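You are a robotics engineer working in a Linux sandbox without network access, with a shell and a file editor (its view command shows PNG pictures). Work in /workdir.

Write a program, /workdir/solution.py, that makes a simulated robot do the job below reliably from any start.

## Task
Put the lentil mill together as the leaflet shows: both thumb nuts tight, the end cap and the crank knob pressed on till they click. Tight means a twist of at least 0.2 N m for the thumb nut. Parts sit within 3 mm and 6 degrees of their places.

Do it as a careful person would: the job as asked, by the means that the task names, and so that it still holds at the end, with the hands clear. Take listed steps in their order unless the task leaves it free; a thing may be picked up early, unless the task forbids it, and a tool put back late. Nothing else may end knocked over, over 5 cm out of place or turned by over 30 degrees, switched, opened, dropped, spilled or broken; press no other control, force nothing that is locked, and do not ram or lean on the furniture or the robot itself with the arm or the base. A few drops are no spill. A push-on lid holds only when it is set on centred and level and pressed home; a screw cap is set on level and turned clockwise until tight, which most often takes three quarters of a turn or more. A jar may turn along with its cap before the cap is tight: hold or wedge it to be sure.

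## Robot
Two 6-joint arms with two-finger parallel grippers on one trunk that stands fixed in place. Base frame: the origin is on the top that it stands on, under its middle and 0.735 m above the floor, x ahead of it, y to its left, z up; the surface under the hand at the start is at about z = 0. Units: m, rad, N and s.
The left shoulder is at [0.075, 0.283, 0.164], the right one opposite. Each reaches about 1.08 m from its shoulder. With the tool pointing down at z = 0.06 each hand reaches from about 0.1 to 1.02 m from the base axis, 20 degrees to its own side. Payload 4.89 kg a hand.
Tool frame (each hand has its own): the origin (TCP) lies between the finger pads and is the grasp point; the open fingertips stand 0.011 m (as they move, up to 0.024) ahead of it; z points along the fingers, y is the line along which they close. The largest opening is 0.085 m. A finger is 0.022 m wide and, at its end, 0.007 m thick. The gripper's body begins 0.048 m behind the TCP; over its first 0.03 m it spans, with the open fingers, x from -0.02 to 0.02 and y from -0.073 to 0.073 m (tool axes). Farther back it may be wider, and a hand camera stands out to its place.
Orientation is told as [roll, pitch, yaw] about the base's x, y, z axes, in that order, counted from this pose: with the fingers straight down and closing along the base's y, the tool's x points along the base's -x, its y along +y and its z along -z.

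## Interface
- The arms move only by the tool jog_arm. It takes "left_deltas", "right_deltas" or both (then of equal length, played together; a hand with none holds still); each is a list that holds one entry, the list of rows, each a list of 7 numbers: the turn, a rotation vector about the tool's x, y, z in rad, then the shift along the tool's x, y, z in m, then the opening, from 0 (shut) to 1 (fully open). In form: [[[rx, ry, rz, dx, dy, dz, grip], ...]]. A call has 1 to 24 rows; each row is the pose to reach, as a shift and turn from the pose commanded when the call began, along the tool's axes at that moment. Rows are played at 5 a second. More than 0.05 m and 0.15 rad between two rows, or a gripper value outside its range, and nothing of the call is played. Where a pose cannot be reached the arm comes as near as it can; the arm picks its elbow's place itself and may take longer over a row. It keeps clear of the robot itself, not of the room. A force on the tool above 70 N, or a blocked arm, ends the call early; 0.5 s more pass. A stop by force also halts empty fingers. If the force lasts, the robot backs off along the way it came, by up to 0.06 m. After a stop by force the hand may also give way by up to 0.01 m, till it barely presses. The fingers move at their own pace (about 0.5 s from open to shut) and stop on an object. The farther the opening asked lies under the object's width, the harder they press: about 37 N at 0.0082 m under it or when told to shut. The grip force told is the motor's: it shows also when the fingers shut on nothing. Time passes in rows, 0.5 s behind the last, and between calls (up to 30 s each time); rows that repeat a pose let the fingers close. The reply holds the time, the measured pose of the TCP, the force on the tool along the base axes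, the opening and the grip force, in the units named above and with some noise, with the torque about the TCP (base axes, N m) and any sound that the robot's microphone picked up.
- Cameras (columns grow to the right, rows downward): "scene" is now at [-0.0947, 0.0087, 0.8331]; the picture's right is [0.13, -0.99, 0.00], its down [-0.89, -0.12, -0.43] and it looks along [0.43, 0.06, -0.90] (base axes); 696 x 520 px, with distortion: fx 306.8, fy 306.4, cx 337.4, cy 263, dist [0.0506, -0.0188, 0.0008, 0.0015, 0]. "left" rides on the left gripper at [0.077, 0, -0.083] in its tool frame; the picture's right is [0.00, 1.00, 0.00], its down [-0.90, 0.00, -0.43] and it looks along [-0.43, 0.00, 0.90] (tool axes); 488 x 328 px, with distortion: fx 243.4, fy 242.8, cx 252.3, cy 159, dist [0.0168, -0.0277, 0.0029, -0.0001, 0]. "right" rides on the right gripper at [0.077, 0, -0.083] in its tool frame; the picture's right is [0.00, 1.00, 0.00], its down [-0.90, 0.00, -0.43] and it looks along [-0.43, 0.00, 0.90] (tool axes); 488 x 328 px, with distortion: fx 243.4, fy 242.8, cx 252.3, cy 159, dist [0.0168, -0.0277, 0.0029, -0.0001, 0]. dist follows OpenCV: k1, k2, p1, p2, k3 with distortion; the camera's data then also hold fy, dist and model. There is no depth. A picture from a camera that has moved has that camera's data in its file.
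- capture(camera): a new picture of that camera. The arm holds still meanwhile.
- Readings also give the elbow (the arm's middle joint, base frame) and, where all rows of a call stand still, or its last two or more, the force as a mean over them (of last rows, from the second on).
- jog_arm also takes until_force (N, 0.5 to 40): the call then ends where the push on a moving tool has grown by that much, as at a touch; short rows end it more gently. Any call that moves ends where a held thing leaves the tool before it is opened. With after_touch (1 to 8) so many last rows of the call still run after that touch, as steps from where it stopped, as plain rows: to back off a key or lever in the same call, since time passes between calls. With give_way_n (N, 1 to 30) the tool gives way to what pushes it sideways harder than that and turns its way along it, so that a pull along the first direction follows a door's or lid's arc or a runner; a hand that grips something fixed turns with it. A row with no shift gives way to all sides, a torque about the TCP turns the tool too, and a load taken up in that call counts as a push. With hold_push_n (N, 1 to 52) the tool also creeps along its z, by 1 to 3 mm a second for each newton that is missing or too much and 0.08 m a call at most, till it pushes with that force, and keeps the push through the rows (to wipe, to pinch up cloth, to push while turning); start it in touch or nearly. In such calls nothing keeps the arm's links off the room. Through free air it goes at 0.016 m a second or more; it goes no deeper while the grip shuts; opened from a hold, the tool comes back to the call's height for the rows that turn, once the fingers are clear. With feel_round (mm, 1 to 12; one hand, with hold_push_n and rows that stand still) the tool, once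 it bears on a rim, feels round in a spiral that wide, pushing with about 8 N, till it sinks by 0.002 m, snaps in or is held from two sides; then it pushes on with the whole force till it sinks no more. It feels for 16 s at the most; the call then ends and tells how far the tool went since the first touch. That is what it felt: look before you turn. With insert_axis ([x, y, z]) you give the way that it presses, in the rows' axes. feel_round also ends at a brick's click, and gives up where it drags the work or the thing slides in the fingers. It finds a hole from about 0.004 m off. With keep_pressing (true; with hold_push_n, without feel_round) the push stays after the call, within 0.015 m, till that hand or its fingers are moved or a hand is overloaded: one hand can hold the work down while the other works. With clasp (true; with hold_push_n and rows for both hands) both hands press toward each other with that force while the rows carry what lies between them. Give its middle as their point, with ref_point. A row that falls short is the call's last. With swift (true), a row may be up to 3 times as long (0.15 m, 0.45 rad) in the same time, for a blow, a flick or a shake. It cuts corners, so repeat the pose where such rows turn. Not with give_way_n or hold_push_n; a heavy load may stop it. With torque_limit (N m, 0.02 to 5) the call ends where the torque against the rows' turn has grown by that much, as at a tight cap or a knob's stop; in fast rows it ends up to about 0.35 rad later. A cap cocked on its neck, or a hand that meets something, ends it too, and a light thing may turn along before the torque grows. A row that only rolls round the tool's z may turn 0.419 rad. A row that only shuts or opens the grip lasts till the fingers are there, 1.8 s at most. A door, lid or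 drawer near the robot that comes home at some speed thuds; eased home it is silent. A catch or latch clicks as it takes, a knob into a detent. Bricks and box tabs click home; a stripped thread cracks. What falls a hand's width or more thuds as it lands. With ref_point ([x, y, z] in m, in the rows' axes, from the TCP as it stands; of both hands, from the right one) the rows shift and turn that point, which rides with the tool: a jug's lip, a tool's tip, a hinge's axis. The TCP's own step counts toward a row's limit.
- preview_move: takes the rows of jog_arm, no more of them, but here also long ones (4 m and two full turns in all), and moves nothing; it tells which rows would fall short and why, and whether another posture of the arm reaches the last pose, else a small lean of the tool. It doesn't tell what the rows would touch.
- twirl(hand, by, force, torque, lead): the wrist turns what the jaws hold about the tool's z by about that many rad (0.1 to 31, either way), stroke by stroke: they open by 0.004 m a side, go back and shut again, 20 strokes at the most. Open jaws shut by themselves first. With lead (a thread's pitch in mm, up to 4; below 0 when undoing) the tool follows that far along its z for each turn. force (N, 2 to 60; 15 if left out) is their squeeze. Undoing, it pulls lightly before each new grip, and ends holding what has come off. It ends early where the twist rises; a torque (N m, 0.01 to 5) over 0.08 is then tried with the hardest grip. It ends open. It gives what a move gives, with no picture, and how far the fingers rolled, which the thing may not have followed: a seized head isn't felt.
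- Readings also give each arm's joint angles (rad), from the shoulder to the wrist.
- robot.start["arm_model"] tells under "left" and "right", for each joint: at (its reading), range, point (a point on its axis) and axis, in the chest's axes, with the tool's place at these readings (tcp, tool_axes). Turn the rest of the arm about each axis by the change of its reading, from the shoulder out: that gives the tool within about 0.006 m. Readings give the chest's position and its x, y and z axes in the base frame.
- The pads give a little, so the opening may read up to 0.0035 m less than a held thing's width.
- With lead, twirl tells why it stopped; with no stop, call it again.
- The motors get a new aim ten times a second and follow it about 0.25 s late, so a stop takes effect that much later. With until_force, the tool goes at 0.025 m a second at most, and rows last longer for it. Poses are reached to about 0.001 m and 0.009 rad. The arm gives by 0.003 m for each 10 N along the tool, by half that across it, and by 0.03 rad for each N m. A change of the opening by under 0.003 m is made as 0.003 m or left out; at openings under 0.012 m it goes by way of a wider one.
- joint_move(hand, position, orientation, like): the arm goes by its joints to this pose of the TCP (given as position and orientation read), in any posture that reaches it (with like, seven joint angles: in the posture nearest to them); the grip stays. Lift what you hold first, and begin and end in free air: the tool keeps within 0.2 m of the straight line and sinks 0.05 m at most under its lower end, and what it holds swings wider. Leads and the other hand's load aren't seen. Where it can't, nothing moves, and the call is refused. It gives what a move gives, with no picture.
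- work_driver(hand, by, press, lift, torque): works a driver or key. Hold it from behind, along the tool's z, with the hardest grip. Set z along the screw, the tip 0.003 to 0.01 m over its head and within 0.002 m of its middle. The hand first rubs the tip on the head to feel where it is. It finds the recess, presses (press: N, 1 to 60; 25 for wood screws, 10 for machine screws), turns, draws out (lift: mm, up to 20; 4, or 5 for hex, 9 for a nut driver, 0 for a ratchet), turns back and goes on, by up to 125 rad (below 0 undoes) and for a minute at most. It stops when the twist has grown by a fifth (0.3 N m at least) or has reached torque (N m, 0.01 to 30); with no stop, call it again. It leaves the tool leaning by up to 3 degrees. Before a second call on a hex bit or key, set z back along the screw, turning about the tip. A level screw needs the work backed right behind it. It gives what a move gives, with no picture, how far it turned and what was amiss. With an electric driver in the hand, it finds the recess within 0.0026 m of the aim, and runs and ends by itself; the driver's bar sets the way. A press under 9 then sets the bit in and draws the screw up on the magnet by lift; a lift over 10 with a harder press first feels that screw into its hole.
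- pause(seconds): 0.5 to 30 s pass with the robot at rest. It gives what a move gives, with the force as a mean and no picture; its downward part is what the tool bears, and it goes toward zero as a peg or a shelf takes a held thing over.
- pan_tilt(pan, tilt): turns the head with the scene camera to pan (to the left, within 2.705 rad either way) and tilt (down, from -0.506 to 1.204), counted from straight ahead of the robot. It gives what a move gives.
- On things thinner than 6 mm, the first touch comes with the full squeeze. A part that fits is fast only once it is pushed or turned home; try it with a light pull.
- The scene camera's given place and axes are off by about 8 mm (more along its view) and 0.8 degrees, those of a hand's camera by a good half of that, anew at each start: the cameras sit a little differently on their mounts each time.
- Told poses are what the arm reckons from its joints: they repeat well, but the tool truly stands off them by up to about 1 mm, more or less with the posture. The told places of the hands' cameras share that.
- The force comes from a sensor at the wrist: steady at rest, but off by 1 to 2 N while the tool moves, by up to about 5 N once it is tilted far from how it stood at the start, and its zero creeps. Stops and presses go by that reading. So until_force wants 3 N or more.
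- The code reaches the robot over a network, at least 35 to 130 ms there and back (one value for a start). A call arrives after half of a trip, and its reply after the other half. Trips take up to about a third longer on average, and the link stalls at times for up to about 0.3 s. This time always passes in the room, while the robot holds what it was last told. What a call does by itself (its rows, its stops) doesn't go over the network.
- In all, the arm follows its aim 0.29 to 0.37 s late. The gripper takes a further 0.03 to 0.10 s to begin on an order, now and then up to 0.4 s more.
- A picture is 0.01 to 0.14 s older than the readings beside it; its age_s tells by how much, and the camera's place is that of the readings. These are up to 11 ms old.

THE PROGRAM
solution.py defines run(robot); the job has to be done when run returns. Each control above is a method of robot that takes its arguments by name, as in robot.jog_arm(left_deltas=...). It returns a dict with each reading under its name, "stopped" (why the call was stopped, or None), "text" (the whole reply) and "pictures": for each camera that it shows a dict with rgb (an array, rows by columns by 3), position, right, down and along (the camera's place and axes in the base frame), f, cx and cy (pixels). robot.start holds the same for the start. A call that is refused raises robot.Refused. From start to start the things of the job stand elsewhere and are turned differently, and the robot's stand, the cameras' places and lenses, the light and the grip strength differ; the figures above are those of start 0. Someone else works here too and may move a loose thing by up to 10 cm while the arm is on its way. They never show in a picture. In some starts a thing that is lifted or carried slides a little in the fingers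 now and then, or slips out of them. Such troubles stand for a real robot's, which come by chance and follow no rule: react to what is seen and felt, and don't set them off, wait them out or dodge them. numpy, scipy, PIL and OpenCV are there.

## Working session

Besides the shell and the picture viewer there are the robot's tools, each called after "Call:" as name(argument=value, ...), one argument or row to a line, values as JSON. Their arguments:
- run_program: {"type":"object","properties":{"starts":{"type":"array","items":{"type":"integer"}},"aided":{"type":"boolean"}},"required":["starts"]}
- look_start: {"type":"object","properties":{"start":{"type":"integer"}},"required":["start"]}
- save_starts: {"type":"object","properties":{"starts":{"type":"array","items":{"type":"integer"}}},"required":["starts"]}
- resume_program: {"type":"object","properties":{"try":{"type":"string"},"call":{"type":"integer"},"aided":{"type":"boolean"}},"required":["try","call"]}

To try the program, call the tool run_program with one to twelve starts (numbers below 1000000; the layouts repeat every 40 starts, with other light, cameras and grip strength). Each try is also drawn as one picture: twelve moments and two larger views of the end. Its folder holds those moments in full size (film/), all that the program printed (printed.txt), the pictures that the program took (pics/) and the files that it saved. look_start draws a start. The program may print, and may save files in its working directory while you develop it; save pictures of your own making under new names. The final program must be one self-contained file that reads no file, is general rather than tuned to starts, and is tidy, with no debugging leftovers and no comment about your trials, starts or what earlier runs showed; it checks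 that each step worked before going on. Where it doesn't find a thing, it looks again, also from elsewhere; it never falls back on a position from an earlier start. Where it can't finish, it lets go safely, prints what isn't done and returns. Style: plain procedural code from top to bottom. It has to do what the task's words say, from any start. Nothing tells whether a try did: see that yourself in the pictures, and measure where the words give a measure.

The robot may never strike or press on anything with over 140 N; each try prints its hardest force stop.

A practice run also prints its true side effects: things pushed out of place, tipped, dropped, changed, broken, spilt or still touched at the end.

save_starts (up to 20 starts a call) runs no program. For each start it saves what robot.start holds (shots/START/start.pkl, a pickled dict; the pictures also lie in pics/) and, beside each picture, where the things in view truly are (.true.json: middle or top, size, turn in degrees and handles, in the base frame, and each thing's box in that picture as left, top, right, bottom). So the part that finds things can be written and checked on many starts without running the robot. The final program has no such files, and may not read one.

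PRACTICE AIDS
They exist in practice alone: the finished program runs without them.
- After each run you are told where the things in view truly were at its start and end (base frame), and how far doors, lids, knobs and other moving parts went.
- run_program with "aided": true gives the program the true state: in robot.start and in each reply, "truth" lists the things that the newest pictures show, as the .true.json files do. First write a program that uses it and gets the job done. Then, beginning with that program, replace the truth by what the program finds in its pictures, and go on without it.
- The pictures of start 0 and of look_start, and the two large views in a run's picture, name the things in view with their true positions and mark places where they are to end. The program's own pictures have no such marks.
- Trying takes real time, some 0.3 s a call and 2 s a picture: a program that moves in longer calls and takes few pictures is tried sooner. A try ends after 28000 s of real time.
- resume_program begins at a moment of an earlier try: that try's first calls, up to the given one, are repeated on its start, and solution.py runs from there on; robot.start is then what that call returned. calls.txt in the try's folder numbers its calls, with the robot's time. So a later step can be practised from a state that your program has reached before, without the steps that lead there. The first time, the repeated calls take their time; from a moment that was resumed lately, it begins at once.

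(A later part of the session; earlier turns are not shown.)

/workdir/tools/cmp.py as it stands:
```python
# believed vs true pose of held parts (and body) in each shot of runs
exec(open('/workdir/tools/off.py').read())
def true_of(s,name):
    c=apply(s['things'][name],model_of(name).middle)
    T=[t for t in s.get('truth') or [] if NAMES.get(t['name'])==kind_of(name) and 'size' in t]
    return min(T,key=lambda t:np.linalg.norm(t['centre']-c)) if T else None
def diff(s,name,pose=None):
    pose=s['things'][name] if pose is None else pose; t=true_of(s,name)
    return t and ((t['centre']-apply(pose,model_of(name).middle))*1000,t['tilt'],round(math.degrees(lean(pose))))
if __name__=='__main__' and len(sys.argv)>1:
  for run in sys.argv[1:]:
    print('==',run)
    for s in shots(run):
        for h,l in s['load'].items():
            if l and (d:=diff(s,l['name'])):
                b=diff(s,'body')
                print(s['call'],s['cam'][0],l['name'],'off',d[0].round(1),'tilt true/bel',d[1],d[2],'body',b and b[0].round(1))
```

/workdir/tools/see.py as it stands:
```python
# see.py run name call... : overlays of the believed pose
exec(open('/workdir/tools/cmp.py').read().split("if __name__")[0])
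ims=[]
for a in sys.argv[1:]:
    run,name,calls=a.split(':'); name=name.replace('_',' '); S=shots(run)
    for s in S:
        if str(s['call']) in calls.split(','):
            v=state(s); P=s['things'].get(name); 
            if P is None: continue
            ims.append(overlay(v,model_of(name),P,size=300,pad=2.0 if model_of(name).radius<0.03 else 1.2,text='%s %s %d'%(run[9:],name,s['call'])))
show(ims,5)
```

Call:
run_program(
  starts=[1,2,3,7,13,14,11,19,5,6,8,30],
  aided=true,
)

```text
start 1: the program ran to its end; ended at 1351 s after 514 calls; force stops 0; side effects: none; picture: runs/031_start1/film.png
truly, at the start (base frame, m): mill body middle [0.306, -0.01, 0.056], turned -88.0 degrees; flour drawer middle [0.362, 0.433, 0.031], turned 125.0 degrees; mill spindle middle [0.318, 0.232, 0.071], turned -87.0 degrees; grinding cone middle [0.309, 0.14, 0.012], turned 162.0 degrees; grinding ring middle [0.401, 0.217, 0.023], turned 2.0 degrees; mill hopper middle [0.51, -0.337, 0.029], turned -14.0 degrees; spacer sleeve middle [0.477, 0.038, 0.006], turned -62.0 degrees; mill crank middle [0.335, -0.333, 0.021], turned -87.0 degrees; thumb nut middle [0.427, -0.078, 0.013], turned 25.0 degrees; thumb nut middle [0.316, -0.141, 0.013], turned 131.0 degrees; wooden crank knob middle [0.15, -0.197, 0.012], turned 126.0 degrees; lentil mill leaflet middle [0.62, 0.026, 0.133], turned -87.0 degrees; mill parts board middle [0.314, 0.312, 0.013], turned -87.0 degrees; mill parts board middle [0.33, -0.336, 0.005], turned -87.0 degrees
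truly, at the end (base frame, m): mill body middle [0.306, -0.01, 0.056], turned -88.0 degrees; flour drawer middle [0.307, -0.01, 0.029], turned -88.0 degrees; mill spindle middle [0.326, -0.009, 0.113], turned -147.0 degrees; grinding cone middle [0.325, -0.009, 0.083], turned 93.0 degrees; grinding ring middle [0.326, -0.009, 0.081], turned -28.0 degrees; mill hopper middle [0.325, -0.009, 0.116], turned 91.0 degrees; spacer sleeve middle [0.325, -0.009, 0.144], turned -77.0 degrees; mill crank middle [0.327, -0.047, 0.158], turned -88.0 degrees; thumb nut middle [0.323, 0.062, 0.112], turned -48.0 degrees; thumb nut middle [0.328, -0.08, 0.112], turned 107.0 degrees; spindle end cap middle [0.326, -0.01, 0.173], turned 20.0 degrees; wooden crank knob middle [0.329, -0.086, 0.172], turned 160.0 degrees

start 2: the program ran to its end; ended at 1325 s after 504 calls; force stops 0; side effects: none; picture: runs/031_start2/film.png
truly, at the start (base frame, m): mill body middle [0.267, 0.118, 0.056], turned -101.0 degrees; flour drawer middle [0.503, 0.434, 0.029], turned -100.0 degrees; mill spindle middle [0.338, 0.335, 0.071], turned -91.0 degrees; grinding cone middle [0.466, 0.219, 0.012], turned 50.0 degrees; grinding ring middle [0.351, 0.53, 0.023], turned 101.0 degrees; mill hopper middle [0.255, -0.338, 0.028], turned -29.0 degrees; spacer sleeve middle [0.582, -0.248, 0.006], turned -49.0 degrees; mill crank middle [0.311, -0.186, 0.021], turned -103.0 degrees; thumb nut middle [0.427, 0.033, 0.013], turned -7.0 degrees; thumb nut middle [0.516, -0.176, 0.013], turned 66.0 degrees; spindle end cap middle [0.317, -0.266, 0.02], turned 79.0 degrees; wooden crank knob middle [0.182, -0.132, 0.023], turned -117.0 degrees; lentil mill leaflet middle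 [0.611, 0.064, 0.133], turned -88.0 degrees; mill parts board middle [0.306, -0.187, 0.005], turned -103.0 degrees; mill parts board middle [0.339, 0.415, 0.013], turned -91.0 degrees
truly, at the end (base frame, m): mill body middle [0.267, 0.119, 0.056], turned -101.0 degrees; flour drawer middle [0.268, 0.118, 0.029], turned -101.0 degrees; mill spindle middle [0.286, 0.114, 0.113], turned -101.0 degrees; grinding cone middle [0.287, 0.115, 0.083], turned 19.0 degrees; grinding ring middle [0.286, 0.115, 0.081], turned 18.0 degrees; mill hopper middle [0.286, 0.114, 0.116], turned -101.0 degrees; spacer sleeve middle [0.286, 0.114, 0.144], turned 4.0 degrees; mill crank middle [0.279, 0.077, 0.158], turned -101.0 degrees; thumb nut middle [0.301, 0.184, 0.112], turned -72.0 degrees; thumb nut middle [0.273, 0.045, 0.112], turned 97.0 degrees; spindle end cap middle [0.286, 0.114, 0.173], turned 121.0 degrees; wooden crank knob middle [0.271, 0.039, 0.172], turned -106.0 degrees

start 3: the program ran to its end; ended at 1262 s after 480 calls; force stops 0; side effects: none; picture: runs/031_start3/film.png
truly, at the start (base frame, m): mill body middle [0.29, -0.003, 0.056], turned -69.0 degrees; flour drawer middle [0.432, 0.359, 0.031], turned 79.0 degrees; mill spindle middle [0.314, 0.211, 0.071], turned -93.0 degrees; grinding cone middle [0.182, 0.198, 0.022], turned 59.0 degrees; grinding ring middle [0.193, 0.351, 0.023], turned 15.0 degrees; mill hopper middle [0.458, -0.41, 0.032], turned 82.0 degrees; spacer sleeve middle [0.222, -0.213, 0.01], turned -68.0 degrees; mill crank middle [0.316, -0.354, 0.021], turned -89.0 degrees; thumb nut middle [0.214, -0.265, 0.023], turned 143.0 degrees; lentil mill leaflet middle [0.614, -0.03, 0.133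], turned -89.0 degrees; napkin middle [0.282, -0.594, 0.022], its own corners [[0.389, -0.596, 0.006], [0.291, -0.558, 0.001], [0.171, -0.568, 0.001], [0.261, -0.652, 0.001]], 16% lying open
truly, at the end (base frame, m): mill body middle [0.289, -0.003, 0.056], turned -69.0 degrees; flour drawer middle [0.291, -0.003, 0.029], turned -69.0 degrees; mill spindle middle [0.308, 0.004, 0.113], turned -129.0 degrees; grinding cone middle [0.308, 0.004, 0.083], turned 51.0 degrees; grinding ring middle [0.308, 0.004, 0.081], turned -9.0 degrees; mill hopper middle [0.308, 0.005, 0.116], turned 111.0 degrees; spacer sleeve middle [0.309, 0.004, 0.144], turned -109.0 degrees; mill crank middle [0.322, -0.031, 0.158], turned -69.0 degrees; thumb nut middle [0.334, -0.062, 0.112], turned 142.0 degrees; thumb nut middle [0.283, 0.071, 0.112], turned -140.0 degrees; spindle end cap middle [0.309, 0.004, 0.173], turned 118.0 degrees; wooden crank knob middle [0.336, -0.067, 0.172], turned 158.0 degrees

start 7: the program ran to its end; ended at 1473 s after 585 calls; force stops 0; side effects: none; picture: runs/031_start7/film.png
truly, at the start (base frame, m): mill body middle [0.31, -0.01, 0.056], turned -90.0 degrees; flour drawer middle [0.4, 0.171, 0.031], turned -9.0 degrees; mill spindle middle [0.34, 0.22, 0.071], turned -90.0 degrees; grinding cone middle [0.255, 0.166, 0.022], turned 80.0 degrees; grinding ring middle [0.176, 0.257, 0.02], turned -76.0 degrees; mill hopper middle [0.408, -0.415, 0.032], turned -114.0 degrees; mill crank middle [0.327, -0.348, 0.021], turned -102.0 degrees; spindle end cap middle [0.183, -0.212, 0.008], turned -133.0 degrees; wooden crank knob middle [0.344, -0.139, 0.013], turned -124.0 degrees; lentil mill leaflet middle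 [0.626, -0.019, 0.133], turned -90.0 degrees; napkin middle [0.282, -0.594, 0.022], its own corners [[0.389, -0.596, 0.006], [0.291, -0.558, 0.001], [0.171, -0.568, 0.001], [0.261, -0.652, 0.001]], 16% lying open; mill parts board middle [0.321, -0.35, 0.005], turned -102.0 degrees
truly, at the end (base frame, m): mill body middle [0.31, -0.01, 0.056], turned -90.0 degrees; flour drawer middle [0.311, -0.01, 0.029], turned -90.0 degrees; mill spindle middle [0.33, -0.01, 0.113], turned -151.0 degrees; grinding cone middle [0.33, -0.01, 0.083], turned 86.0 degrees; grinding ring middle [0.33, -0.01, 0.081], turned -90.0 degrees; mill hopper middle [0.33, -0.01, 0.116], turned -90.0 degrees; spacer sleeve middle [0.33, -0.01, 0.144], turned -137.0 degrees; mill crank middle [0.329, -0.048, 0.158], turned -91.0 degrees; thumb nut middle [0.33, -0.081, 0.112], turned 96.0 degrees; thumb nut middle [0.33, 0.061, 0.112], turned -65.0 degrees; spindle end cap middle [0.33, -0.01, 0.173], turned -13.0 degrees; wooden crank knob middle [0.329, -0.087, 0.172], turned 46.0 degrees

start 13: the program ran to its end; ended at 1189 s after 435 calls; force stops 0; side effects: none; picture: runs/031_start13/film.png
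truly, at the start (base frame, m): mill body middle [0.316, 0.094, 0.056], turned -95.0 degrees; flour drawer middle [0.235, 0.527, 0.031], turned 121.0 degrees; mill spindle middle [0.307, 0.355, 0.071], turned -100.0 degrees; grinding cone middle [0.165, 0.306, 0.016], turned 54.0 degrees; grinding ring middle [0.457, 0.487, 0.023], turned -39.0 degrees; mill hopper middle [0.313, -0.128, 0.032], turned -175.0 degrees; spacer sleeve middle [0.404, -0.339, 0.016], turned 100.0 degrees; mill crank middle [0.318, -0.253, 0.021], turned -84.0 degrees; thumb nut middle [0.232, -0.064, 0.013], turned 0.0 degrees; thumb nut middle [0.22, -0.331, 0.023], turned 179.0 degrees; spindle end cap middle [0.447, -0.142, 0.02], turned 47.0 degrees; wooden crank knob middle [0.18, -0.179, 0.024], turned 65.0 degrees; lentil mill leaflet middle [0.611, 0.087, 0.133], turned -92.0 degrees; mill parts board middle [0.313, -0.257, 0.005], turned -84.0 degrees; napkin middle [0.281, -0.494, 0.022], its own corners [[0.389, -0.496, 0.006], [0.291, -0.458, 0.001], [0.171, -0.468, 0.001], [0.26, -0.552, 0.001]], 16% lying open
truly, at the end (base frame, m): mill body middle [0.316, 0.094, 0.056], turned -95.0 degrees; flour drawer middle [0.317, 0.094, 0.029], turned -95.0 degrees; grinding cone middle [0.336, 0.093, 0.083], turned 87.0 degrees; grinding ring middle [0.335, 0.093, 0.081], turned -95.0 degrees; mill hopper middle [0.336, 0.093, 0.116], turned -95.0 degrees; spacer sleeve middle [0.336, 0.093, 0.144], turned 160.0 degrees; mill crank middle [0.334, 0.055, 0.159], turned -94.0 degrees; thumb nut middle [0.342, 0.163, 0.112], turned -65.0 degrees; thumb nut middle [0.329, 0.022, 0.112], turned 172.0 degrees; spindle end cap middle [0.336, 0.093, 0.173], turned 85.0 degrees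; wooden crank knob middle [0.331, 0.016, 0.172], turned 51.0 degrees

start 14: the program ran to its end; ended at 1777 s after 441 calls; force stops 0; side effects: none; picture: runs/031_start14/film.png
truly, at the start (base frame, m): mill body middle [0.33, 0.189, 0.056], turned -99.0 degrees; flour drawer middle [0.444, 0.55, 0.031], turned -24.0 degrees; mill spindle middle [0.301, 0.456, 0.071], turned -101.0 degrees; grinding ring middle [0.392, 0.374, 0.021], turned -21.0 degrees; mill hopper middle [0.379, -0.049, 0.032], turned 85.0 degrees; spacer sleeve middle [0.138, -0.064, 0.009], turned 86.0 degrees; mill crank middle [0.308, -0.131, 0.021], turned -92.0 degrees; thumb nut middle [0.175, 0.094, 0.013], turned 35.0 degrees; thumb nut middle [0.21, 0.022, 0.013], turned 73.0 degrees; spindle end cap middle [0.312, 0.047, 0.01], turned 10.0 degrees; wooden crank knob middle [0.19, -0.236, 0.024], turned 142.0 degrees; lentil mill leaflet middle [0.609, 0.172, 0.133], turned -87.0 degrees; mill parts board middle [0.303, -0.133, 0.005], turned -92.0 degrees; mill parts board middle [0.315, 0.534, 0.013], turned -101.0 degrees
truly, at the end (base frame, m): mill body middle [0.33, 0.189, 0.056], turned -99.0 degrees; flour drawer middle [0.331, 0.189, 0.029], turned -99.0 degrees; mill spindle middle [0.242, 0.359, 0.006], turned 131.0 degrees; grinding cone middle [0.2, 0.612, 0.022], turned -96.0 degrees; grinding ring middle [0.392, 0.374, 0.021], turned -21.0 degrees; mill hopper middle [0.379, -0.049, 0.032], turned 85.0 degrees; spacer sleeve middle [0.138, -0.064, 0.009], turned 86.0 degrees; mill crank middle [0.308, -0.131, 0.021], turned -92.0 degrees; thumb nut middle [0.175, 0.094, 0.013], turned 35.0 degrees; thumb nut middle [0.21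, 0.022, 0.013], turned 73.0 degrees; spindle end cap middle [0.312, 0.047, 0.01], turned 10.0 degrees; wooden crank knob middle [0.19, -0.236, 0.024], turned 142.0 degrees
FAILED put_on_spindle

start 11: the program ran to its end; ended at 342 s after 129 calls; force stops 0; side effects: lm spindle is still touched; picture: runs/031_start11/film.png
truly, at the start (base frame, m): mill body middle [0.283, -0.022, 0.056], turned -90.0 degrees; flour drawer middle [0.441, 0.363, 0.031], turned -103.0 degrees; mill spindle middle [0.332, 0.222, 0.071], turned -88.0 degrees; grinding cone middle [0.24, 0.379, 0.022], turned -74.0 degrees; grinding ring middle [0.445, 0.18, 0.023], turned 113.0 degrees; mill hopper middle [0.399, -0.309, 0.032], turned -116.0 degrees; mill crank middle [0.306, -0.339, 0.021], turned -97.0 degrees; spindle end cap middle [0.527, -0.264, 0.01], turned 40.0 degrees; wooden crank knob middle [0.209, -0.273, 0.023], turned -112.0 degrees; lentil mill leaflet middle [0.623, -0.004, 0.133], turned -90.0 degrees; napkin middle [0.282, -0.594, 0.022], its own corners [[0.389, -0.596, 0.006], [0.291, -0.558, 0.001], [0.171, -0.568, 0.001], [0.261, -0.652, 0.001]], 16% lying open; mill parts board middle [0.3, -0.341, 0.005], turned -97.0 degrees
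truly, at the end (base frame, m): mill body middle [0.283, -0.022, 0.056], turned -90.0 degrees; flour drawer middle [0.284, -0.022, 0.029], turned -90.0 degrees; mill spindle middle [0.34, 0.22, 0.086], turned -120.0 degrees; grinding cone middle [0.24, 0.379, 0.022], turned -74.0 degrees; grinding ring middle [0.445, 0.18, 0.023], turned 113.0 degrees; mill hopper middle [0.399, -0.309, 0.032], turned -116.0 degrees; spacer sleeve middle [0.217, -0.479, 0.009], turned -11.0 degrees; mill crank middle [0.306, -0.339, 0.021], turned -97.0 degrees; thumb nut middle [0.164, -0.374, 0.023], turned -169.0 degrees; thumb nut middle [0.216, -0.32, 0.023], turned -45.0 degrees; spindle end cap middle [0.527, -0.264, 0.01], turned 40.0 degrees; wooden crank knob middle [0.209, -0.273, 0.023], turned -112.0 degrees; mill parts board middle [0.329, 0.302, 0.013], turned -88.0 degrees; lentil mill leaflet middle [0.623, -0.004, 0.133], turned -90.0 degrees
FAILED put_on_spindle
FAILED clear_hands

start 19: the program ran to its end; ended at 1294 s after 471 calls; force stops 0; side effects: none; picture: runs/031_start19/film.png
truly, at the start (base frame, m): mill body middle [0.323, -0.031, 0.056], turned -82.0 degrees; flour drawer middle [0.25, 0.299, 0.031], turned -50.0 degrees; mill spindle middle [0.345, 0.186, 0.071], turned -87.0 degrees; grinding cone middle [0.439, 0.382, 0.022], turned -13.0 degrees; grinding ring middle [0.176, 0.197, 0.019], turned 91.0 degrees; mill hopper middle [0.312, -0.479, 0.032], turned 4.0 degrees; mill crank middle [0.348, -0.379, 0.021], turned -89.0 degrees; thumb nut middle [0.465, -0.116, 0.013], turned -111.0 degrees; thumb nut middle [0.319, -0.193, 0.013], turned 133.0 degrees; spindle end cap middle [0.446, -0.459, 0.02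], turned 84.0 degrees; wooden crank knob middle [0.213, -0.304, 0.024], turned -167.0 degrees; mill parts board middle [0.343, -0.382, 0.005], turned -89.0 degrees; lentil mill leaflet middle [0.625, -0.033, 0.133], turned -91.0 degrees; mill parts board middle [0.341, 0.266, 0.013], turned -87.0 degrees
truly, at the end (base frame, m): mill body middle [0.322, -0.031, 0.056], turned -82.0 degrees; flour drawer middle [0.323, -0.031, 0.029], turned -82.0 degrees; mill spindle middle [0.342, -0.029, 0.113], turned -142.0 degrees; grinding ring middle [0.341, -0.029, 0.081], turned 38.0 degrees; mill hopper middle [0.342, -0.029, 0.116], turned 98.0 degrees; spacer sleeve middle [0.342, -0.029, 0.144], turned -134.0 degrees; mill crank middle [0.348, -0.066, 0.158], turned -82.0 degrees; thumb nut middle [0.332, 0.042, 0.112], turned 177.0 degrees; thumb nut middle [0.352, -0.099, 0.112], turned 144.0 degrees; spindle end cap middle [0.343, -0.029, 0.173], turned 153.0 degrees; wooden crank knob middle [0.353, -0.105, 0.172], turned -140.0 degrees

start 5: the program ran to its end; ended at 1357 s after 515 calls; force stops 0; side effects: none; picture: runs/031_start5/film.png
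truly, at the start (base frame, m): mill body middle [0.324, 0.102, 0.056], turned -104.0 degrees; flour drawer middle [0.144, 0.283, 0.029], turned 83.0 degrees; mill spindle middle [0.309, 0.317, 0.071], turned -89.0 degrees; mill hopper middle [0.529, -0.238, 0.029], turned 161.0 degrees; spacer sleeve middle [0.195, -0.34, 0.016], turned 87.0 degrees; mill crank middle [0.34, -0.248, 0.021], turned -97.0 degrees; thumb nut middle [0.181, -0.111, 0.013], turned 20.0 degrees; thumb nut middle [0.184, -0.048, 0.013], turned 166.0 degrees; spindle end cap middle [0.228, -0.211, 0.02], turned 135.0 degrees; wooden crank knob middle [0.198, -0.284, 0.024], turned 76.0 degrees; lentil mill leaflet middle [0.63, 0.107, 0.133], turned -92.0 degrees; mill parts board middle [0.308, 0.397, 0.013], turned -89.0 degrees; mill parts board middle [0.335, -0.251, 0.005], turned -97.0 degrees
truly, at the end (base frame, m): mill body middle [0.324, 0.102, 0.056], turned -104.0 degrees; flour drawer middle [0.325, 0.102, 0.029], turned -104.0 degrees; mill spindle middle [0.344, 0.098, 0.113], turned -104.0 degrees; grinding cone middle [0.343, 0.098, 0.083], turned 133.0 degrees; grinding ring middle [0.343, 0.098, 0.081], turned 17.0 degrees; mill hopper middle [0.343, 0.098, 0.116], turned -104.0 degrees; spacer sleeve middle [0.344, 0.098, 0.144], turned 115.0 degrees; mill crank middle [0.334, 0.061, 0.158], turned -104.0 degrees; thumb nut middle [0.36, 0.167, 0.112], turned -63.0 degrees; thumb nut middle [0.327, 0.029, 0.112], turned 154.0 degrees; spindle end cap middle [0.344, 0.097, 0.173], turned 160.0 degrees; wooden crank knob middle [0.325, 0.023, 0.172], turned -68.0 degrees

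start 6: the program ran to its end; ended at 1380 s after 511 calls; force stops 0; side effects: none; picture: runs/031_start6/film.png
truly, at the start (base frame, m): mill body middle [0.286, -0.01, 0.056], turned -92.0 degrees; flour drawer middle [0.36, 0.379, 0.031], turned -71.0 degrees; mill spindle middle [0.334, 0.216, 0.071], turned -84.0 degrees; grinding cone middle [0.356, 0.17, 0.022], turned -11.0 degrees; grinding ring middle [0.205, 0.234, 0.023], turned 105.0 degrees; mill hopper middle [0.416, -0.243, 0.032], turned 84.0 degrees; mill crank middle [0.327, -0.291, 0.021], turned -83.0 degrees; thumb nut middle [0.474, 0.014, 0.013], turned 154.0 degrees; spindle end cap middle [0.523, -0.315, 0.01], turned -77.0 degrees; wooden crank knob middle [0.187, -0.23, 0.024], turned 109.0 degrees; napkin middle [0.282, -0.594, 0.022], its own corners [[0.389, -0.596, 0.006], [0.291, -0.558, 0.001], [0.171, -0.568, 0.001], [0.261, -0.652, 0.001]], 16% lying open; lentil mill leaflet middle [0.63, 0.003, 0.133], turned -90.0 degrees
truly, at the end (base frame, m): mill body middle [0.285, -0.01, 0.056], turned -92.0 degrees; flour drawer middle [0.286, -0.01, 0.029], turned -92.0 degrees; mill spindle middle [0.305, -0.011, 0.113], turned -152.0 degrees; grinding cone middle [0.305, -0.011, 0.083], turned -24.0 degrees; grinding ring middle [0.305, -0.011, 0.081], turned 88.0 degrees; mill hopper middle [0.305, -0.01, 0.116], turned 88.0 degrees; spacer sleeve middle [0.305, -0.011, 0.144], turned 61.0 degrees; mill crank middle [0.304, -0.048, 0.158], turned -92.0 degrees; thumb nut middle [0.302, -0.082, 0.112], turned 141.0 degrees; thumb nut middle [0.307, 0.06, 0.112], turned -167.0 degrees; spindle end cap middle [0.305, -0.011, 0.173], turned -29.0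 degrees; wooden crank knob middle [0.303, -0.088, 0.172], turned 49.0 degrees

start 8: the program ran to its end; ended at 46 s after 7 calls; force stops 0; side effects: none; picture: runs/031_start8/film.png
truly, at the start (base frame, m): mill body middle [0.318, -0.17, 0.056], turned -88.0 degrees; flour drawer middle [0.39, 0.208, 0.031], turned 174.0 degrees; mill spindle middle [0.329, 0.089, 0.071], turned -94.0 degrees; grinding cone middle [0.254, 0.277, 0.022], turned -9.0 degrees; grinding ring middle [0.384, 0.0, 0.013], turned -70.0 degrees; mill hopper middle [0.455, -0.504, 0.032], turned 73.0 degrees; spacer sleeve middle [0.293, -0.683, 0.006], turned -89.0 degrees; mill crank middle [0.345, -0.467, 0.021], turned -90.0 degrees; thumb nut middle [0.387, -0.31, 0.013], turned -179.0 degrees; spindle end cap middle [0.332, -0.638, 0.008], turned 174.0 degrees; wooden crank knob middle [0.302, -0.309, 0.013], turned -176.0 degrees; lentil mill leaflet middle [0.617, -0.135, 0.133], turned -92.0 degrees; napkin middle [0.282, -0.744, 0.022], its own corners [[0.389, -0.746, 0.006], [0.292, -0.708, 0.001], [0.171, -0.718, 0.001], [0.261, -0.802, 0.001]], 16% lying open; mill parts board middle [0.334, 0.169, 0.013], turned -94.0 degrees
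truly, at the end (base frame, m): mill body middle [0.318, -0.17, 0.056], turned -88.0 degrees; flour drawer middle [0.39, 0.208, 0.031], turned 174.0 degrees; mill spindle middle [0.329, 0.089, 0.071], turned -94.0 degrees; grinding cone middle [0.254, 0.277, 0.022], turned -9.0 degrees; grinding ring middle [0.384, 0.0, 0.013], turned -70.0 degrees; mill hopper middle [0.455, -0.504, 0.032], turned 73.0 degrees; spacer sleeve middle [0.293, -0.683, 0.006], turned -89.0 degrees; mill crank middle [0.345, -0.467, 0.021], turned -90.0 degrees; thumb nut middle [0.199, -0.54, 0.023], turned 70.0 degrees; thumb nut middle [0.387, -0.31, 0.013], turned -179.0 degrees; spindle end cap middle [0.332, -0.638, 0.008], turned 174.0 degrees; wooden crank knob middle [0.302, -0.309, 0.013], turned -176.0 degrees; lentil mill leaflet middle [0.617, -0.135, 0.133], turned -92.0 degrees; mill parts board middle [0.334, 0.169, 0.013], turned -94.0 degrees
FAILED survey
FAILED clear_hands

start 30: the program ran to its end; ended at 1346 s after 490 calls; force stops 0; side effects: none; picture: runs/031_start30/film.png
truly, at the start (base frame, m): mill body middle [0.325, 0.052, 0.056], turned -93.0 degrees; flour drawer middle [0.386, 0.348, 0.031], turned 93.0 degrees; mill spindle middle [0.34, 0.261, 0.071], turned -90.0 degrees; grinding cone middle [0.181, 0.125, 0.012], turned -70.0 degrees; grinding ring middle [0.269, 0.456, 0.023], turned -73.0 degrees; mill hopper middle [0.176, -0.15, 0.029], turned 11.0 degrees; spacer sleeve middle [0.244, -0.303, 0.016], turned -176.0 degrees; mill crank middle [0.315, -0.293, 0.021], turned -89.0 degrees; thumb nut middle [0.204, 0.016, 0.013], turned -88.0 degrees; thumb nut middle [0.305, -0.402, 0.023], turned -149.0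 degrees; wooden crank knob middle [0.375, -0.214, 0.023], turned -55.0 degrees; lentil mill leaflet middle [0.625, 0.032, 0.133], turned -92.0 degrees; napkin middle [0.282, -0.544, 0.022], its own corners [[0.389, -0.546, 0.006], [0.291, -0.508, 0.001], [0.171, -0.518, 0.001], [0.261, -0.602, 0.001]], 16% lying open
truly, at the end (base frame, m): mill body middle [0.325, 0.052, 0.056], turned -93.0 degrees; flour drawer middle [0.326, 0.051, 0.029], turned -93.0 degrees; grinding ring middle [0.344, 0.051, 0.081], turned -153.0 degrees; mill hopper middle [0.345, 0.052, 0.116], turned 87.0 degrees; mill crank middle [0.343, 0.014, 0.159], turned -93.0 degrees; thumb nut middle [0.348, 0.122, 0.112], turned 174.0 degrees; thumb nut middle [0.341, -0.02, 0.112], turned -79.0 degrees; spindle end cap middle [0.345, 0.051, 0.173], turned -66.0 degrees; wooden crank knob middle [0.341, -0.025, 0.173], turned 71.0 degrees
```

```bash
cd /workdir; for s in 1 2 3 7 13 14 11 19 5 6 8 30; do echo == $s $(stat -c %y runs/031_start$s/log.txt | cut -c12-16); grep -E '!!|CRASH|<short>|<jog|<prev' runs/031_start$s/log.txt | grep -v 'None snap' | cut -c1-190 | uniq -f2 | head -12; done
```

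```text
== 1 13:39
[420 1164s]   <jog_arm> stopped in row 4 (right hand): the held thing left the tool; the commanded pose is now the measured one None None
[420 1165s] !! press_on cap: the right arm stopped: stopped in row 4 (right hand): the held thing left the tool; the commanded pose is now the measured one
== 2 13:37
[144 424s] !! put_on hopper: the hopper is no longer where it was
[494 1300s]   <jog_arm> stopped in row 3 (right hand): the force on the tool changed by as much as was asked; the commanded pose now lies on the row's line, as far along as the tool got snap
== 3 13:37
[335 970s]   <short> preview_move ['right hand would fall short: row 18, 19, 20, 21, 22, 23, 24 (row 18: joint 6 at its end (1 is at the shoulder); short by 0.007 m and 2.182 rad; another po
[336 970s]   <short> preview_move ['right hand would fall short: row 18, 19, 20, 21, 22, 23, 24 (row 18: joint 6 at its end (1 is at the shoulder); short by 0.01 m and 2.094 rad; another pos
[337 970s]   <short> preview_move ['right hand would fall short: row 17, 18, 19, 20, 21, 22, 23, 24 (row 17: joint 6 at its end (1 is at the shoulder); short by 0.01 m and 2.094 rad; another
[339 970s]   <short> preview_move ['right hand would fall short: row 16, 17, 18, 19, 20, 21, 22, 23, 24 (row 16: joint 6 at its end (1 is at the shoulder); short by 0.009 m and 2.129 rad; an
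[340 970s]   <short> preview_move ['right hand would fall short: row 16, 17, 18, 19, 20, 21, 22, 23, 24 (row 16: joint 6 at its end (1 is at the shoulder); short by 0.008 m and 2.042 rad; an
[341 970s]   <short> preview_move ['right hand would fall short: row 15, 16, 17, 18, 19, 20, 21, 22, 23, 24 (row 15: joint 6 at its end (1 is at the shoulder); short by 0.009 m and 2.094 rad
[342 970s]   <short> preview_move ['right hand would fall short: row 15, 16, 17, 18, 19, 20, 21, 22, 23, 24 (row 15: joint 6 at its end (1 is at the shoulder); short by 0.011 m and 2.025 rad
[343 970s]   <short> preview_move ['right hand would fall short: row 18, 19, 20, 21, 22, 23, 24 (row 18: joint 6 at its end (1 is at the shoulder); short by 0.015 m and 2.164 rad; another po
[344 970s]   <short> preview_move ['right hand would fall short: row 18, 19, 20, 21, 22, 23, 24 (row 18: joint 6 at its end (1 is at the shoulder); short by 0.01 m and 2.112 rad; another pos
[345 970s]   <short> preview_move ['right hand would fall short: row 15, 16, 17, 18, 19, 20, 21, 22, 23, 24 (row 15: joint 6 at its end (1 is at the shoulder); short by 0.008 m and 2.618 rad
[346 970s]   <short> preview_move ['right hand would fall short: row 18, 19, 20, 21, 22, 23, 24 (row 18: joint 6 at its end (1 is at the shoulder); short by 0.027 m and 1.588 rad; another po
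[347 970s]   <short> preview_move ['right hand would fall short: row 19, 20, 21, 22, 23, 24 (row 19: joint 6 at its end (1 is at the shoulder); short by 0.007 m and 2.147 rad; another postur
== 7 13:40
[261 728s]   <short> preview_move ['right hand would fall short: row 23, 24 (row 23: joint 3 at its end (1 is at the shoulder); short by 0.022 m and 4.573 rad; another posture of the arm rea
[262 728s]   <short> preview_move ['right hand would fall short: row 22, 23, 24 (row 22: joint 3 at its end (1 is at the shoulder); short by 0.022 m and 4.573 rad; another posture of the arm
[263 728s]   <short> preview_move ['right hand would fall short: row 22 (row 22: joint 3 at its end (1 is at the shoulder); short by 0.023 m and 5.48 rad; another posture of the arm reaches 
[264 728s]   <short> preview_move ['right hand would fall short: row 22 (row 22: joint 3 at its end (1 is at the shoulder); short by 0.022 m and 5.48 rad; another posture of the arm reaches 
[265 728s]   <short> preview_move ['right hand would fall short: row 22 (row 22: joint 3 at its end (1 is at the shoulder); short by 0.02 m and 5.498 rad; another posture of the arm reaches 
[266 728s]   <short> preview_move ['right hand would fall short: row 22 (row 22: joint 3 at its end (1 is at the shoulder); short by 0.019 m and 5.463 rad; another posture of the arm reaches
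[267 728s]   <short> preview_move ['right hand would fall short: row 22 (row 22: joint 3 at its end (1 is at the shoulder); short by 0.022 m and 5.393 rad; another posture of the arm reaches
[268 728s]   <short> preview_move ['right hand would fall short: row 22 (row 22: joint 3 at its end (1 is at the shoulder); short by 0.017 m and 5.463 rad; another posture of the arm reaches
[269 728s]   <short> preview_move ['right hand would fall short: row 22, 23, 24 (row 22: joint 3 at its end (1 is at the shoulder); short by 0.029 m and 4.433 rad; another posture of the arm
[270 728s]   <short> preview_move ['right hand would fall short: row 22 (row 22: joint 3 at its end (1 is at the shoulder); short by 0.045 m and 5.393 rad; another posture of the arm reaches
[271 728s]   <short> preview_move ["right hand would fall short: row 23 (row 23: the arm would meet the robot's body; short by 0.026 m and 5.131 rad; another posture of the arm reaches the l
[272 728s]   <short> preview_move ['right hand would fall short: row 23, 24 (row 23: joint 3 at its end (1 is at the shoulder); short by 0.027 m and 5.079 rad; another posture of the arm rea
== 13 13:31
[55 162s] !! start_drawer : the fingers did not get their hold
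== 14 13:50
[82 255s]   <jog_arm> stopped in row 8 (left hand): the held thing left the tool; the commanded pose is now the measured one thud None
[82 258s] !! put_on spindle: the left arm stopped: stopped in row 8 (left hand): the held thing left the tool; the commanded pose is now the measured one
[105 327s] !! put_on spindle: the fingers did not get their hold
[142 475s] !! put_on spindle: there is no way to take hold of the spindle
[188 669s] !! put_on spindle: the spindle is no longer where it was
[326 1232s] !! put_on spindle: the spindle is not to be found
[441 1777s] !! put_on spindle: there is no way to take hold of the spindle
[441 1777s] !! Not done: put_on spindle, put_on cone, put_on ring, put_on hopper, put_on nut 1, tighten nut 1, put_on nut 2, tighten nut 2, put_on sleeve, put_on crank, press_on knob, press_
== 11 13:07
[102 299s] !! put_on spindle: the spindle is not to be seen in the fingers
[105 309s] !! put_on spindle: the left arm fell short
[114 321s] !! Not done: put_on spindle, put_on cone, put_on ring, put_on hopper, put_on nut 1, tighten nut 1, put_on nut 2, tighten nut 2, put_on sleeve, put_on crank, press_on knob, press_o
[117 325s] !! clear_hands : the left arm fell short
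== 19 13:36
[88 247s]   <short> preview_move ['left hand would fall short: row 15, 16, 17, 18, 19, 20, 21, 22, 23, 24 (row 15: joint 6 at its end (1 is at the shoulder); short by 0.001 m and 2.74 rad; a
[89 247s]   <short> preview_move ['left hand would fall short: row 15, 16, 17, 18, 19, 20, 21, 22, 23, 24 (row 15: joint 6 at its end (1 is at the shoulder); short by 0.002 m and 2.705 rad; 
[90 247s]   <short> preview_move ['left hand would fall short: row 14, 15, 16, 17, 18, 19, 20, 21, 22, 23, 24 (row 14: joint 6 at its end (1 is at the shoulder); short by 0.001 m and 2.88 ra
[176 501s]   <jog_arm> stopped in row 4 (left hand): the held thing left the tool; the commanded pose is now the measured one None None
[176 503s] !! put_on ring: the left arm stopped: stopped in row 4 (left hand): the held thing left the tool; the commanded pose is now the measured one
[364 1019s]   <short> preview_move ['right hand would fall short: row 19, 20, 21, 22, 23, 24 (row 19: joint 6 at its end (1 is at the shoulder); short by 0.002 m and 2.705 rad; another postu
== 5 13:35
[57 169s]   <short> preview_move ['right hand would fall short: row 22, 23, 24 (row 22: joint 6 at its end (1 is at the shoulder); short by 0.003 m and 1.868 rad; another posture of the arm 
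[58 169s]   <short> preview_move ['right hand would fall short: row 21, 22, 23, 24 (row 21: joint 6 at its end (1 is at the shoulder); short by 0.004 m and 1.868 rad; another posture of the 
[59 169s]   <short> preview_move ['right hand would fall short: row 20, 21, 22, 23, 24 (row 20: joint 6 at its end (1 is at the shoulder); short by 0.004 m and 1.92 rad; another posture of t
[60 169s]   <short> preview_move ['right hand would fall short: row 20, 21, 22, 23, 24 (row 20: joint 6 at its end (1 is at the shoulder); short by 0.004 m and 1.868 rad; another posture of 
[61 169s]   <short> preview_move ['right hand would fall short: row 19, 20, 21, 22, 23, 24 (row 19: joint 6 at its end (1 is at the shoulder); short by 0.005 m and 1.885 rad; another posture
[62 169s]   <short> preview_move ['right hand would fall short: row 22, 23, 24 (row 22: joint 6 at its end (1 is at the shoulder); short by 0.014 m and 1.815 rad; another posture of the arm 
[63 169s]   <short> preview_move ['right hand would fall short: row 21, 22, 23, 24 (row 21: joint 6 at its end (1 is at the shoulder); short by 0.006 m and 1.815 rad; another posture of the 
[64 169s]   <short> preview_move ['right hand would fall short: row 21, 22, 23, 24 (row 21: joint 6 at its end (1 is at the shoulder); short by 0.014 m and 1.955 rad; another posture of the 
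[65 169s]   <short> preview_move ['right hand would fall short: row 23, 24 (row 23: joint 6 at its end (1 is at the shoulder); short by 0.003 m and 1.833 rad; another posture of the arm reac
[66 169s]   <short> preview_move ['right hand would fall short: row 20, 21, 22, 23, 24 (row 20: joint 6 at its end (1 is at the shoulder); short by 0.003 m and 1.937 rad; another posture of 
[67 169s]   <short> preview_move ['right hand would fall short: row 22, 23, 24 (row 22: joint 6 at its end (1 is at the shoulder); short by 0.001 m and 1.937 rad; another posture of the arm 
[68 169s]   <short> preview_move ['right hand would fall short: row 20, 21, 22, 23, 24 (row 20: joint 6 at its end (1 is at the shoulder); short by 0.003 m and 1.798 rad; another posture of 
== 6 13:38
[227 646s]   <jog_arm> stopped in row 13 (right hand): the held thing left the tool; the commanded pose is now the measured one thud None
[227 650s] !! put_on nut 1: the right arm stopped: stopped in row 13 (right hand): the held thing left the tool; the commanded pose is now the measured one
[417 1144s] !! put_on crank: the crank is not to be seen in the fingers
[419 1147s]   <jog_arm> stopped in row 14 (right hand): the held thing left the tool; the commanded pose is now the measured one thud None
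[419 1152s] !! put_on crank: the right arm stopped: stopped in row 14 (right hand): the held thing left the tool; the commanded pose is now the measured one
== 8 12:43
[2 13s] !! survey : there is no clear way for the left arm
[7 13s] !! Not done: survey, start_drawer, push_drawer, put_on spindle, put_on cone, put_on ring, put_on hopper, put_on nut 1, tighten nut 1, put_on nut 2, tighten nut 2, put_on sleeve, put_
[7 13s] !! clear_hands : there is no clear way for the left arm
== 30 13:38
[437 1218s]   <short> jog_arm ["left hand out of reach, approached as far as the arm can: row 3 (row 3: the arm would meet the robot's body; short by 0.009 m and 0.0 rad)"]
[437 1220s] !! press_on cap: the left arm fell short
```

```bash
cd /workdir && echo "-- 11"; sed -n '/checkpoint push_drawer/,$p' runs/031_start11/log.txt | cut -c1-200 | head -40; echo "-- 14"; sed -n '/checkpoint push_drawer/,$p' runs/031_start14/log.txt | grep -v preview | cut -c1-140 | head -42
```

```text
-- 11
[78 221s] checkpoint push_drawer cpu 168
[83 235s] inspect spindle 0.5552 0.5552 [-1.34 -4.59 91.93  1.05 -0.5  -0.92]
[85 247s] inspect spindle 0.5241 0.5543 0.4942 [-1.3  -0.29 12.69  0.06  0.63  0.8 ]
[89 273s] pregrasp spindle left 0.4696 [-0.07 -0.02  3.36 -0.04  0.05  0.06] tool [ 0.  0. -1.] 0.009 0.7612
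[92 279s] grip 0.0092 36.2
[95 284s] mill 0.6969 [-1.   -0.25  0.66  0.19 -0.21 -0.09]
[95 284s] load spindle 1 False 0.1587 [ 1.19  1.09 -0.24  0.03 -0.47  0.72]
[95 284s] load spindle 1 True 0.1658 [ 1.66  0.52 -1.13  0.25 -0.47  0.42]
[96 284s] mill 0.6826 [-0.38  0.12 -0.23  0.    0.   -0.08]
[100 293s] mill 0.6136 [ 0.21 -0.27  1.36  0.24  0.49  0.21]
[102 299s] load spindle 2 False 0.109 [ 2.02  0.12 -0.2  -0.03 -0.51 -1.88]
[102 299s] load spindle 2 True 0.1556 [-20.49 345.49  17.91   0.23  -0.9    0.21]
[102 299s] !! put_on spindle: the spindle is not to be seen in the fingers
[105 309s] !! put_on spindle: the left arm fell short
[107 311s] !! put_on spindle: the left arm fell short
[110 316s] !! put_on spindle: the left arm fell short
[112 318s] !! put_on spindle: the left arm fell short
[114 321s] !! put_on spindle: the left arm fell short
[114 321s] !! Not done: put_on spindle, put_on cone, put_on ring, put_on hopper, put_on nut 1, tighten nut 1, put_on nut 2, tighten nut 2, put_on sleeve, put_on crank, press_on knob, press_on cap, poi
[117 325s] !! clear_hands : the left arm fell short
[119 328s] !! clear_hands : the left arm fell short
[122 332s] !! clear_hands : the left arm fell short
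[124 335s] !! clear_hands : the left arm fell short
[126 338s] !! clear_hands : the left arm fell short
[129 342s] !! clear_hands : the left arm fell short
-- 14
[66 202s] checkpoint push_drawer cpu 180
[69 207s] inspect spindle 0.6104 0.6104 [ 18.47   2.25 -48.16   0.27  -0.92  -1.81]
[72 219s] inspect spindle 0.5421 0.576 0.4915 [-18.1   -0.11  -0.7   -0.23   1.16   2.16]
[76 247s] pregrasp spindle left 0.4083 [  0.15  -0.1  -13.19  -0.05  -0.01   0.05] tool [-0.  0. -1.] 0.009 0.7538
[79 253s] grip 0.0087 34.7
[82 255s]   <jog_arm> stopped in row 8 (left hand): the held thing left the tool; the commanded pose is now the measured one thud None
[82 258s] !! put_on spindle: the left arm stopped: stopped in row 8 (left hand): the held thing left the tool; the commanded pose is now the
[88 266s] mill 0.6944 [-2.01 -0.06 -0.4   0.24 -0.98  0.72]
[88 266s] at spindle 0.1257 [ 3.88 -4.66  0.59  0.25  0.09 -0.29]
[91 270s] seek spindle 0.4052
[94 286s] inspect spindle 0.3539 0.3539 [  313.32     2.82 -1538.08     2.82    -3.47     3.08]
[96 296s] inspect spindle 0.3569 0.2943 0.3923 [-282.46 -213.63  386.1    49.8    16.78    8.99]
[100 318s] pregrasp spindle left 0.3745 [ -7.   -17.46  22.28   0.17   0.56  -0.89] tool [ 0.11  0.21 -0.97] 0.009 0.8752
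[103 324s] grip 0 28.2
[105 327s] !! put_on spindle: the fingers did not get their hold
[108 337s] mill 0.7662 [-0.6  -0.82  1.   -0.43 -0.06 -0.3 ]
[108 337s] at spindle 0.08351 [-7.18  8.64 -0.66 -0.28 -0.65 -1.24]
[110 340s] inspect spindle 0.3449 0.3449 [-2939.78  -258.72   562.67    -4.71    -9.1    114.6 ]
[112 349s] inspect spindle 0.3313 0.2945 0.376 [-2041.98 -1337.11 -1404.92    29.09    -6.37    94.6 ]
[114 368s] inspect spindle 0.3348 0.334 0.3276 [ -14.71   15.76 1853.34    9.77    1.26   17.96]
[117 380s] inspect spindle 0.2126 0.3004 0.1338 [124.82   0.08 244.28   0.     3.38   1.59]
[121 389s] seek spindle 0.3346
[125 399s] inspect spindle 0.3298 0.3298 [ 1561.09    98.34 -2547.82    76.39   -28.8     16.38]
[129 412s] inspect spindle 0.261 0.3274 0.1977 [-273.98  535.65   38.32    1.18    0.35    3.83]
[132 428s] inspect spindle 0.1939 0.2444 0.08634 [   9.62  -15.7  -303.48    3.94    1.6     2.25]
[135 436s] seek spindle 0.4077
[138 449s] inspect spindle 0.3594 0.3594 [-482.26 -297.26 1945.01   63.38  -13.7    26.29]
[140 456s] inspect spindle 0.3884 0.3928 0.281 [ 1582.51  -648.56 -1200.77     1.1      1.04     9.69]
[142 475s] !! put_on spindle: there is no way to take hold of the spindle
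[145 482s] mill 0.768 [-0.54  0.1  -0.09  0.54  0.06  0.13]
[145 482s] at spindle 0.04005 [-4.8   0.1  -0.56 -0.12 -0.02  0.76]
[147 485s] inspect spindle 0.2365 0.2365 [  46.08  -17.83 -441.9     0.29    0.42    0.57]
[150 492s] seek spindle 0.3936
[153 509s] inspect spindle 0.4352 0.4352 [ 2695.99 -1598.1    -78.86    -4.96     0.57   116.07]
[155 518s] inspect spindle 0.2066 0.3336 0.05121 [ 1367.35 -1955.08  -293.21    64.84   -37.87   103.22]
[158 535s] seek spindle 0.3393
[161 549s] inspect spindle 0.3346 0.3346 [ 488.74 1847.03 -570.95  -63.52   59.17   40.84]
[163 555s] inspect spindle 0.2789 0.2861 0.2711 [2958.18  501.45  324.15   -6.03   -1.78  112.85]
[165 572s] inspect spindle 0.2804 0.2974 0.2653 [-10.29  15.66  -2.09   5.24   2.69  -0.86]
[167 585s] inspect spindle 0.2519 0.2666 0.2385 [  7.3  -12.19 332.52   6.36   2.51  -1.55]
[171 594s] seek spindle 0.534
[176 614s] inspect spindle 0.2384 0.2384 [ 586.93  106.09 1571.81  -11.98   10.83   -5.89]
```

View /workdir/runs/031_start11/film.png

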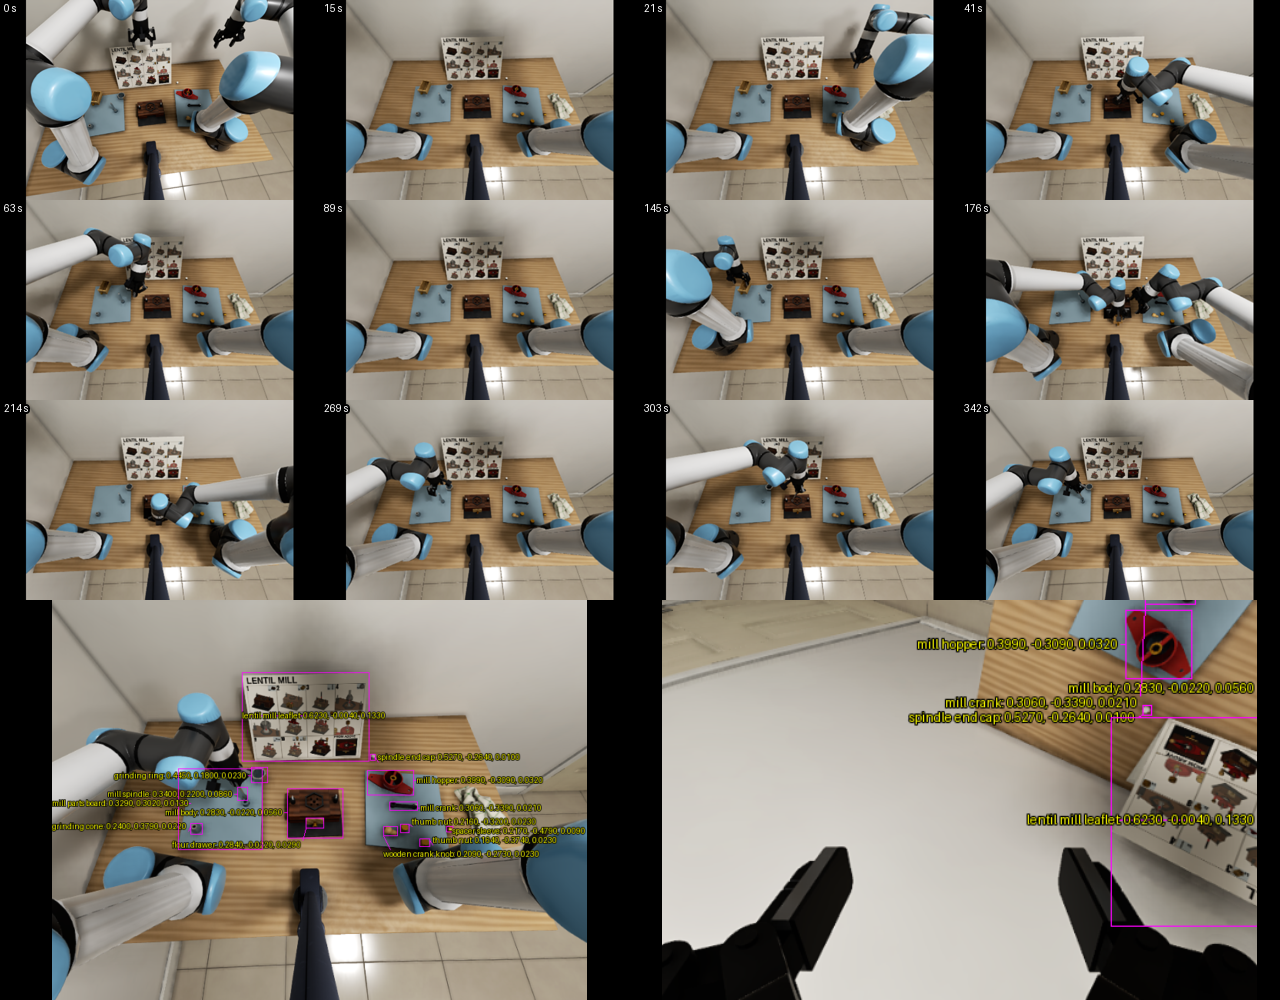

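```bash
cd /workdir && python tools/cmp.py 031_start11 | tail -4;  python tools/see.py 031_start11:spindle:89,95,100 031_start14:spindle:76,91,94,96,100,110,171 && sed -n 88,108p runs/031_start11/calls.txt | tr '\n' ';'
```

```text
63 r drawer off [-0.8 -0.4 -1.1] tilt true/bel 1 0 body [-0.7 -0.2 -1.1]
95 l spindle off [ -3.1  17.7 -21.3] tilt true/bel 18 0 body [-0.1 -0.2 -0.1]
96 l spindle off [ -3.1  17.7 -21.3] tilt true/bel 18 0 body [ 0. -0. -0.]
100 r spindle off [ -4.3  17.7 -21.3] tilt true/bel 18 0 body [-0.  -0.   0.1]
88 273.2 s jog_arm;89 273.3 s capture;90 275.2 s jog_arm;91 277.5 s jog_arm;92 278.6 s jog_arm;93 280.6 s jog_arm;94 284.5 s jog_arm;95 284.6 s capture;96 286.5 s capture;97 287.3 s preview_move;98 291.9 s jog_arm;99 293.4 s jog_arm;100 293.5 s capture;101 294.6 s preview_move;102 299.2 s jog_arm;103 303.3 s jog_arm;104 307.1 s jog_arm;105 308.8 s jog_arm;106 309.7 s jog_arm;107 311.4 s jog_arm;108 312.3 s jog_arm;
```

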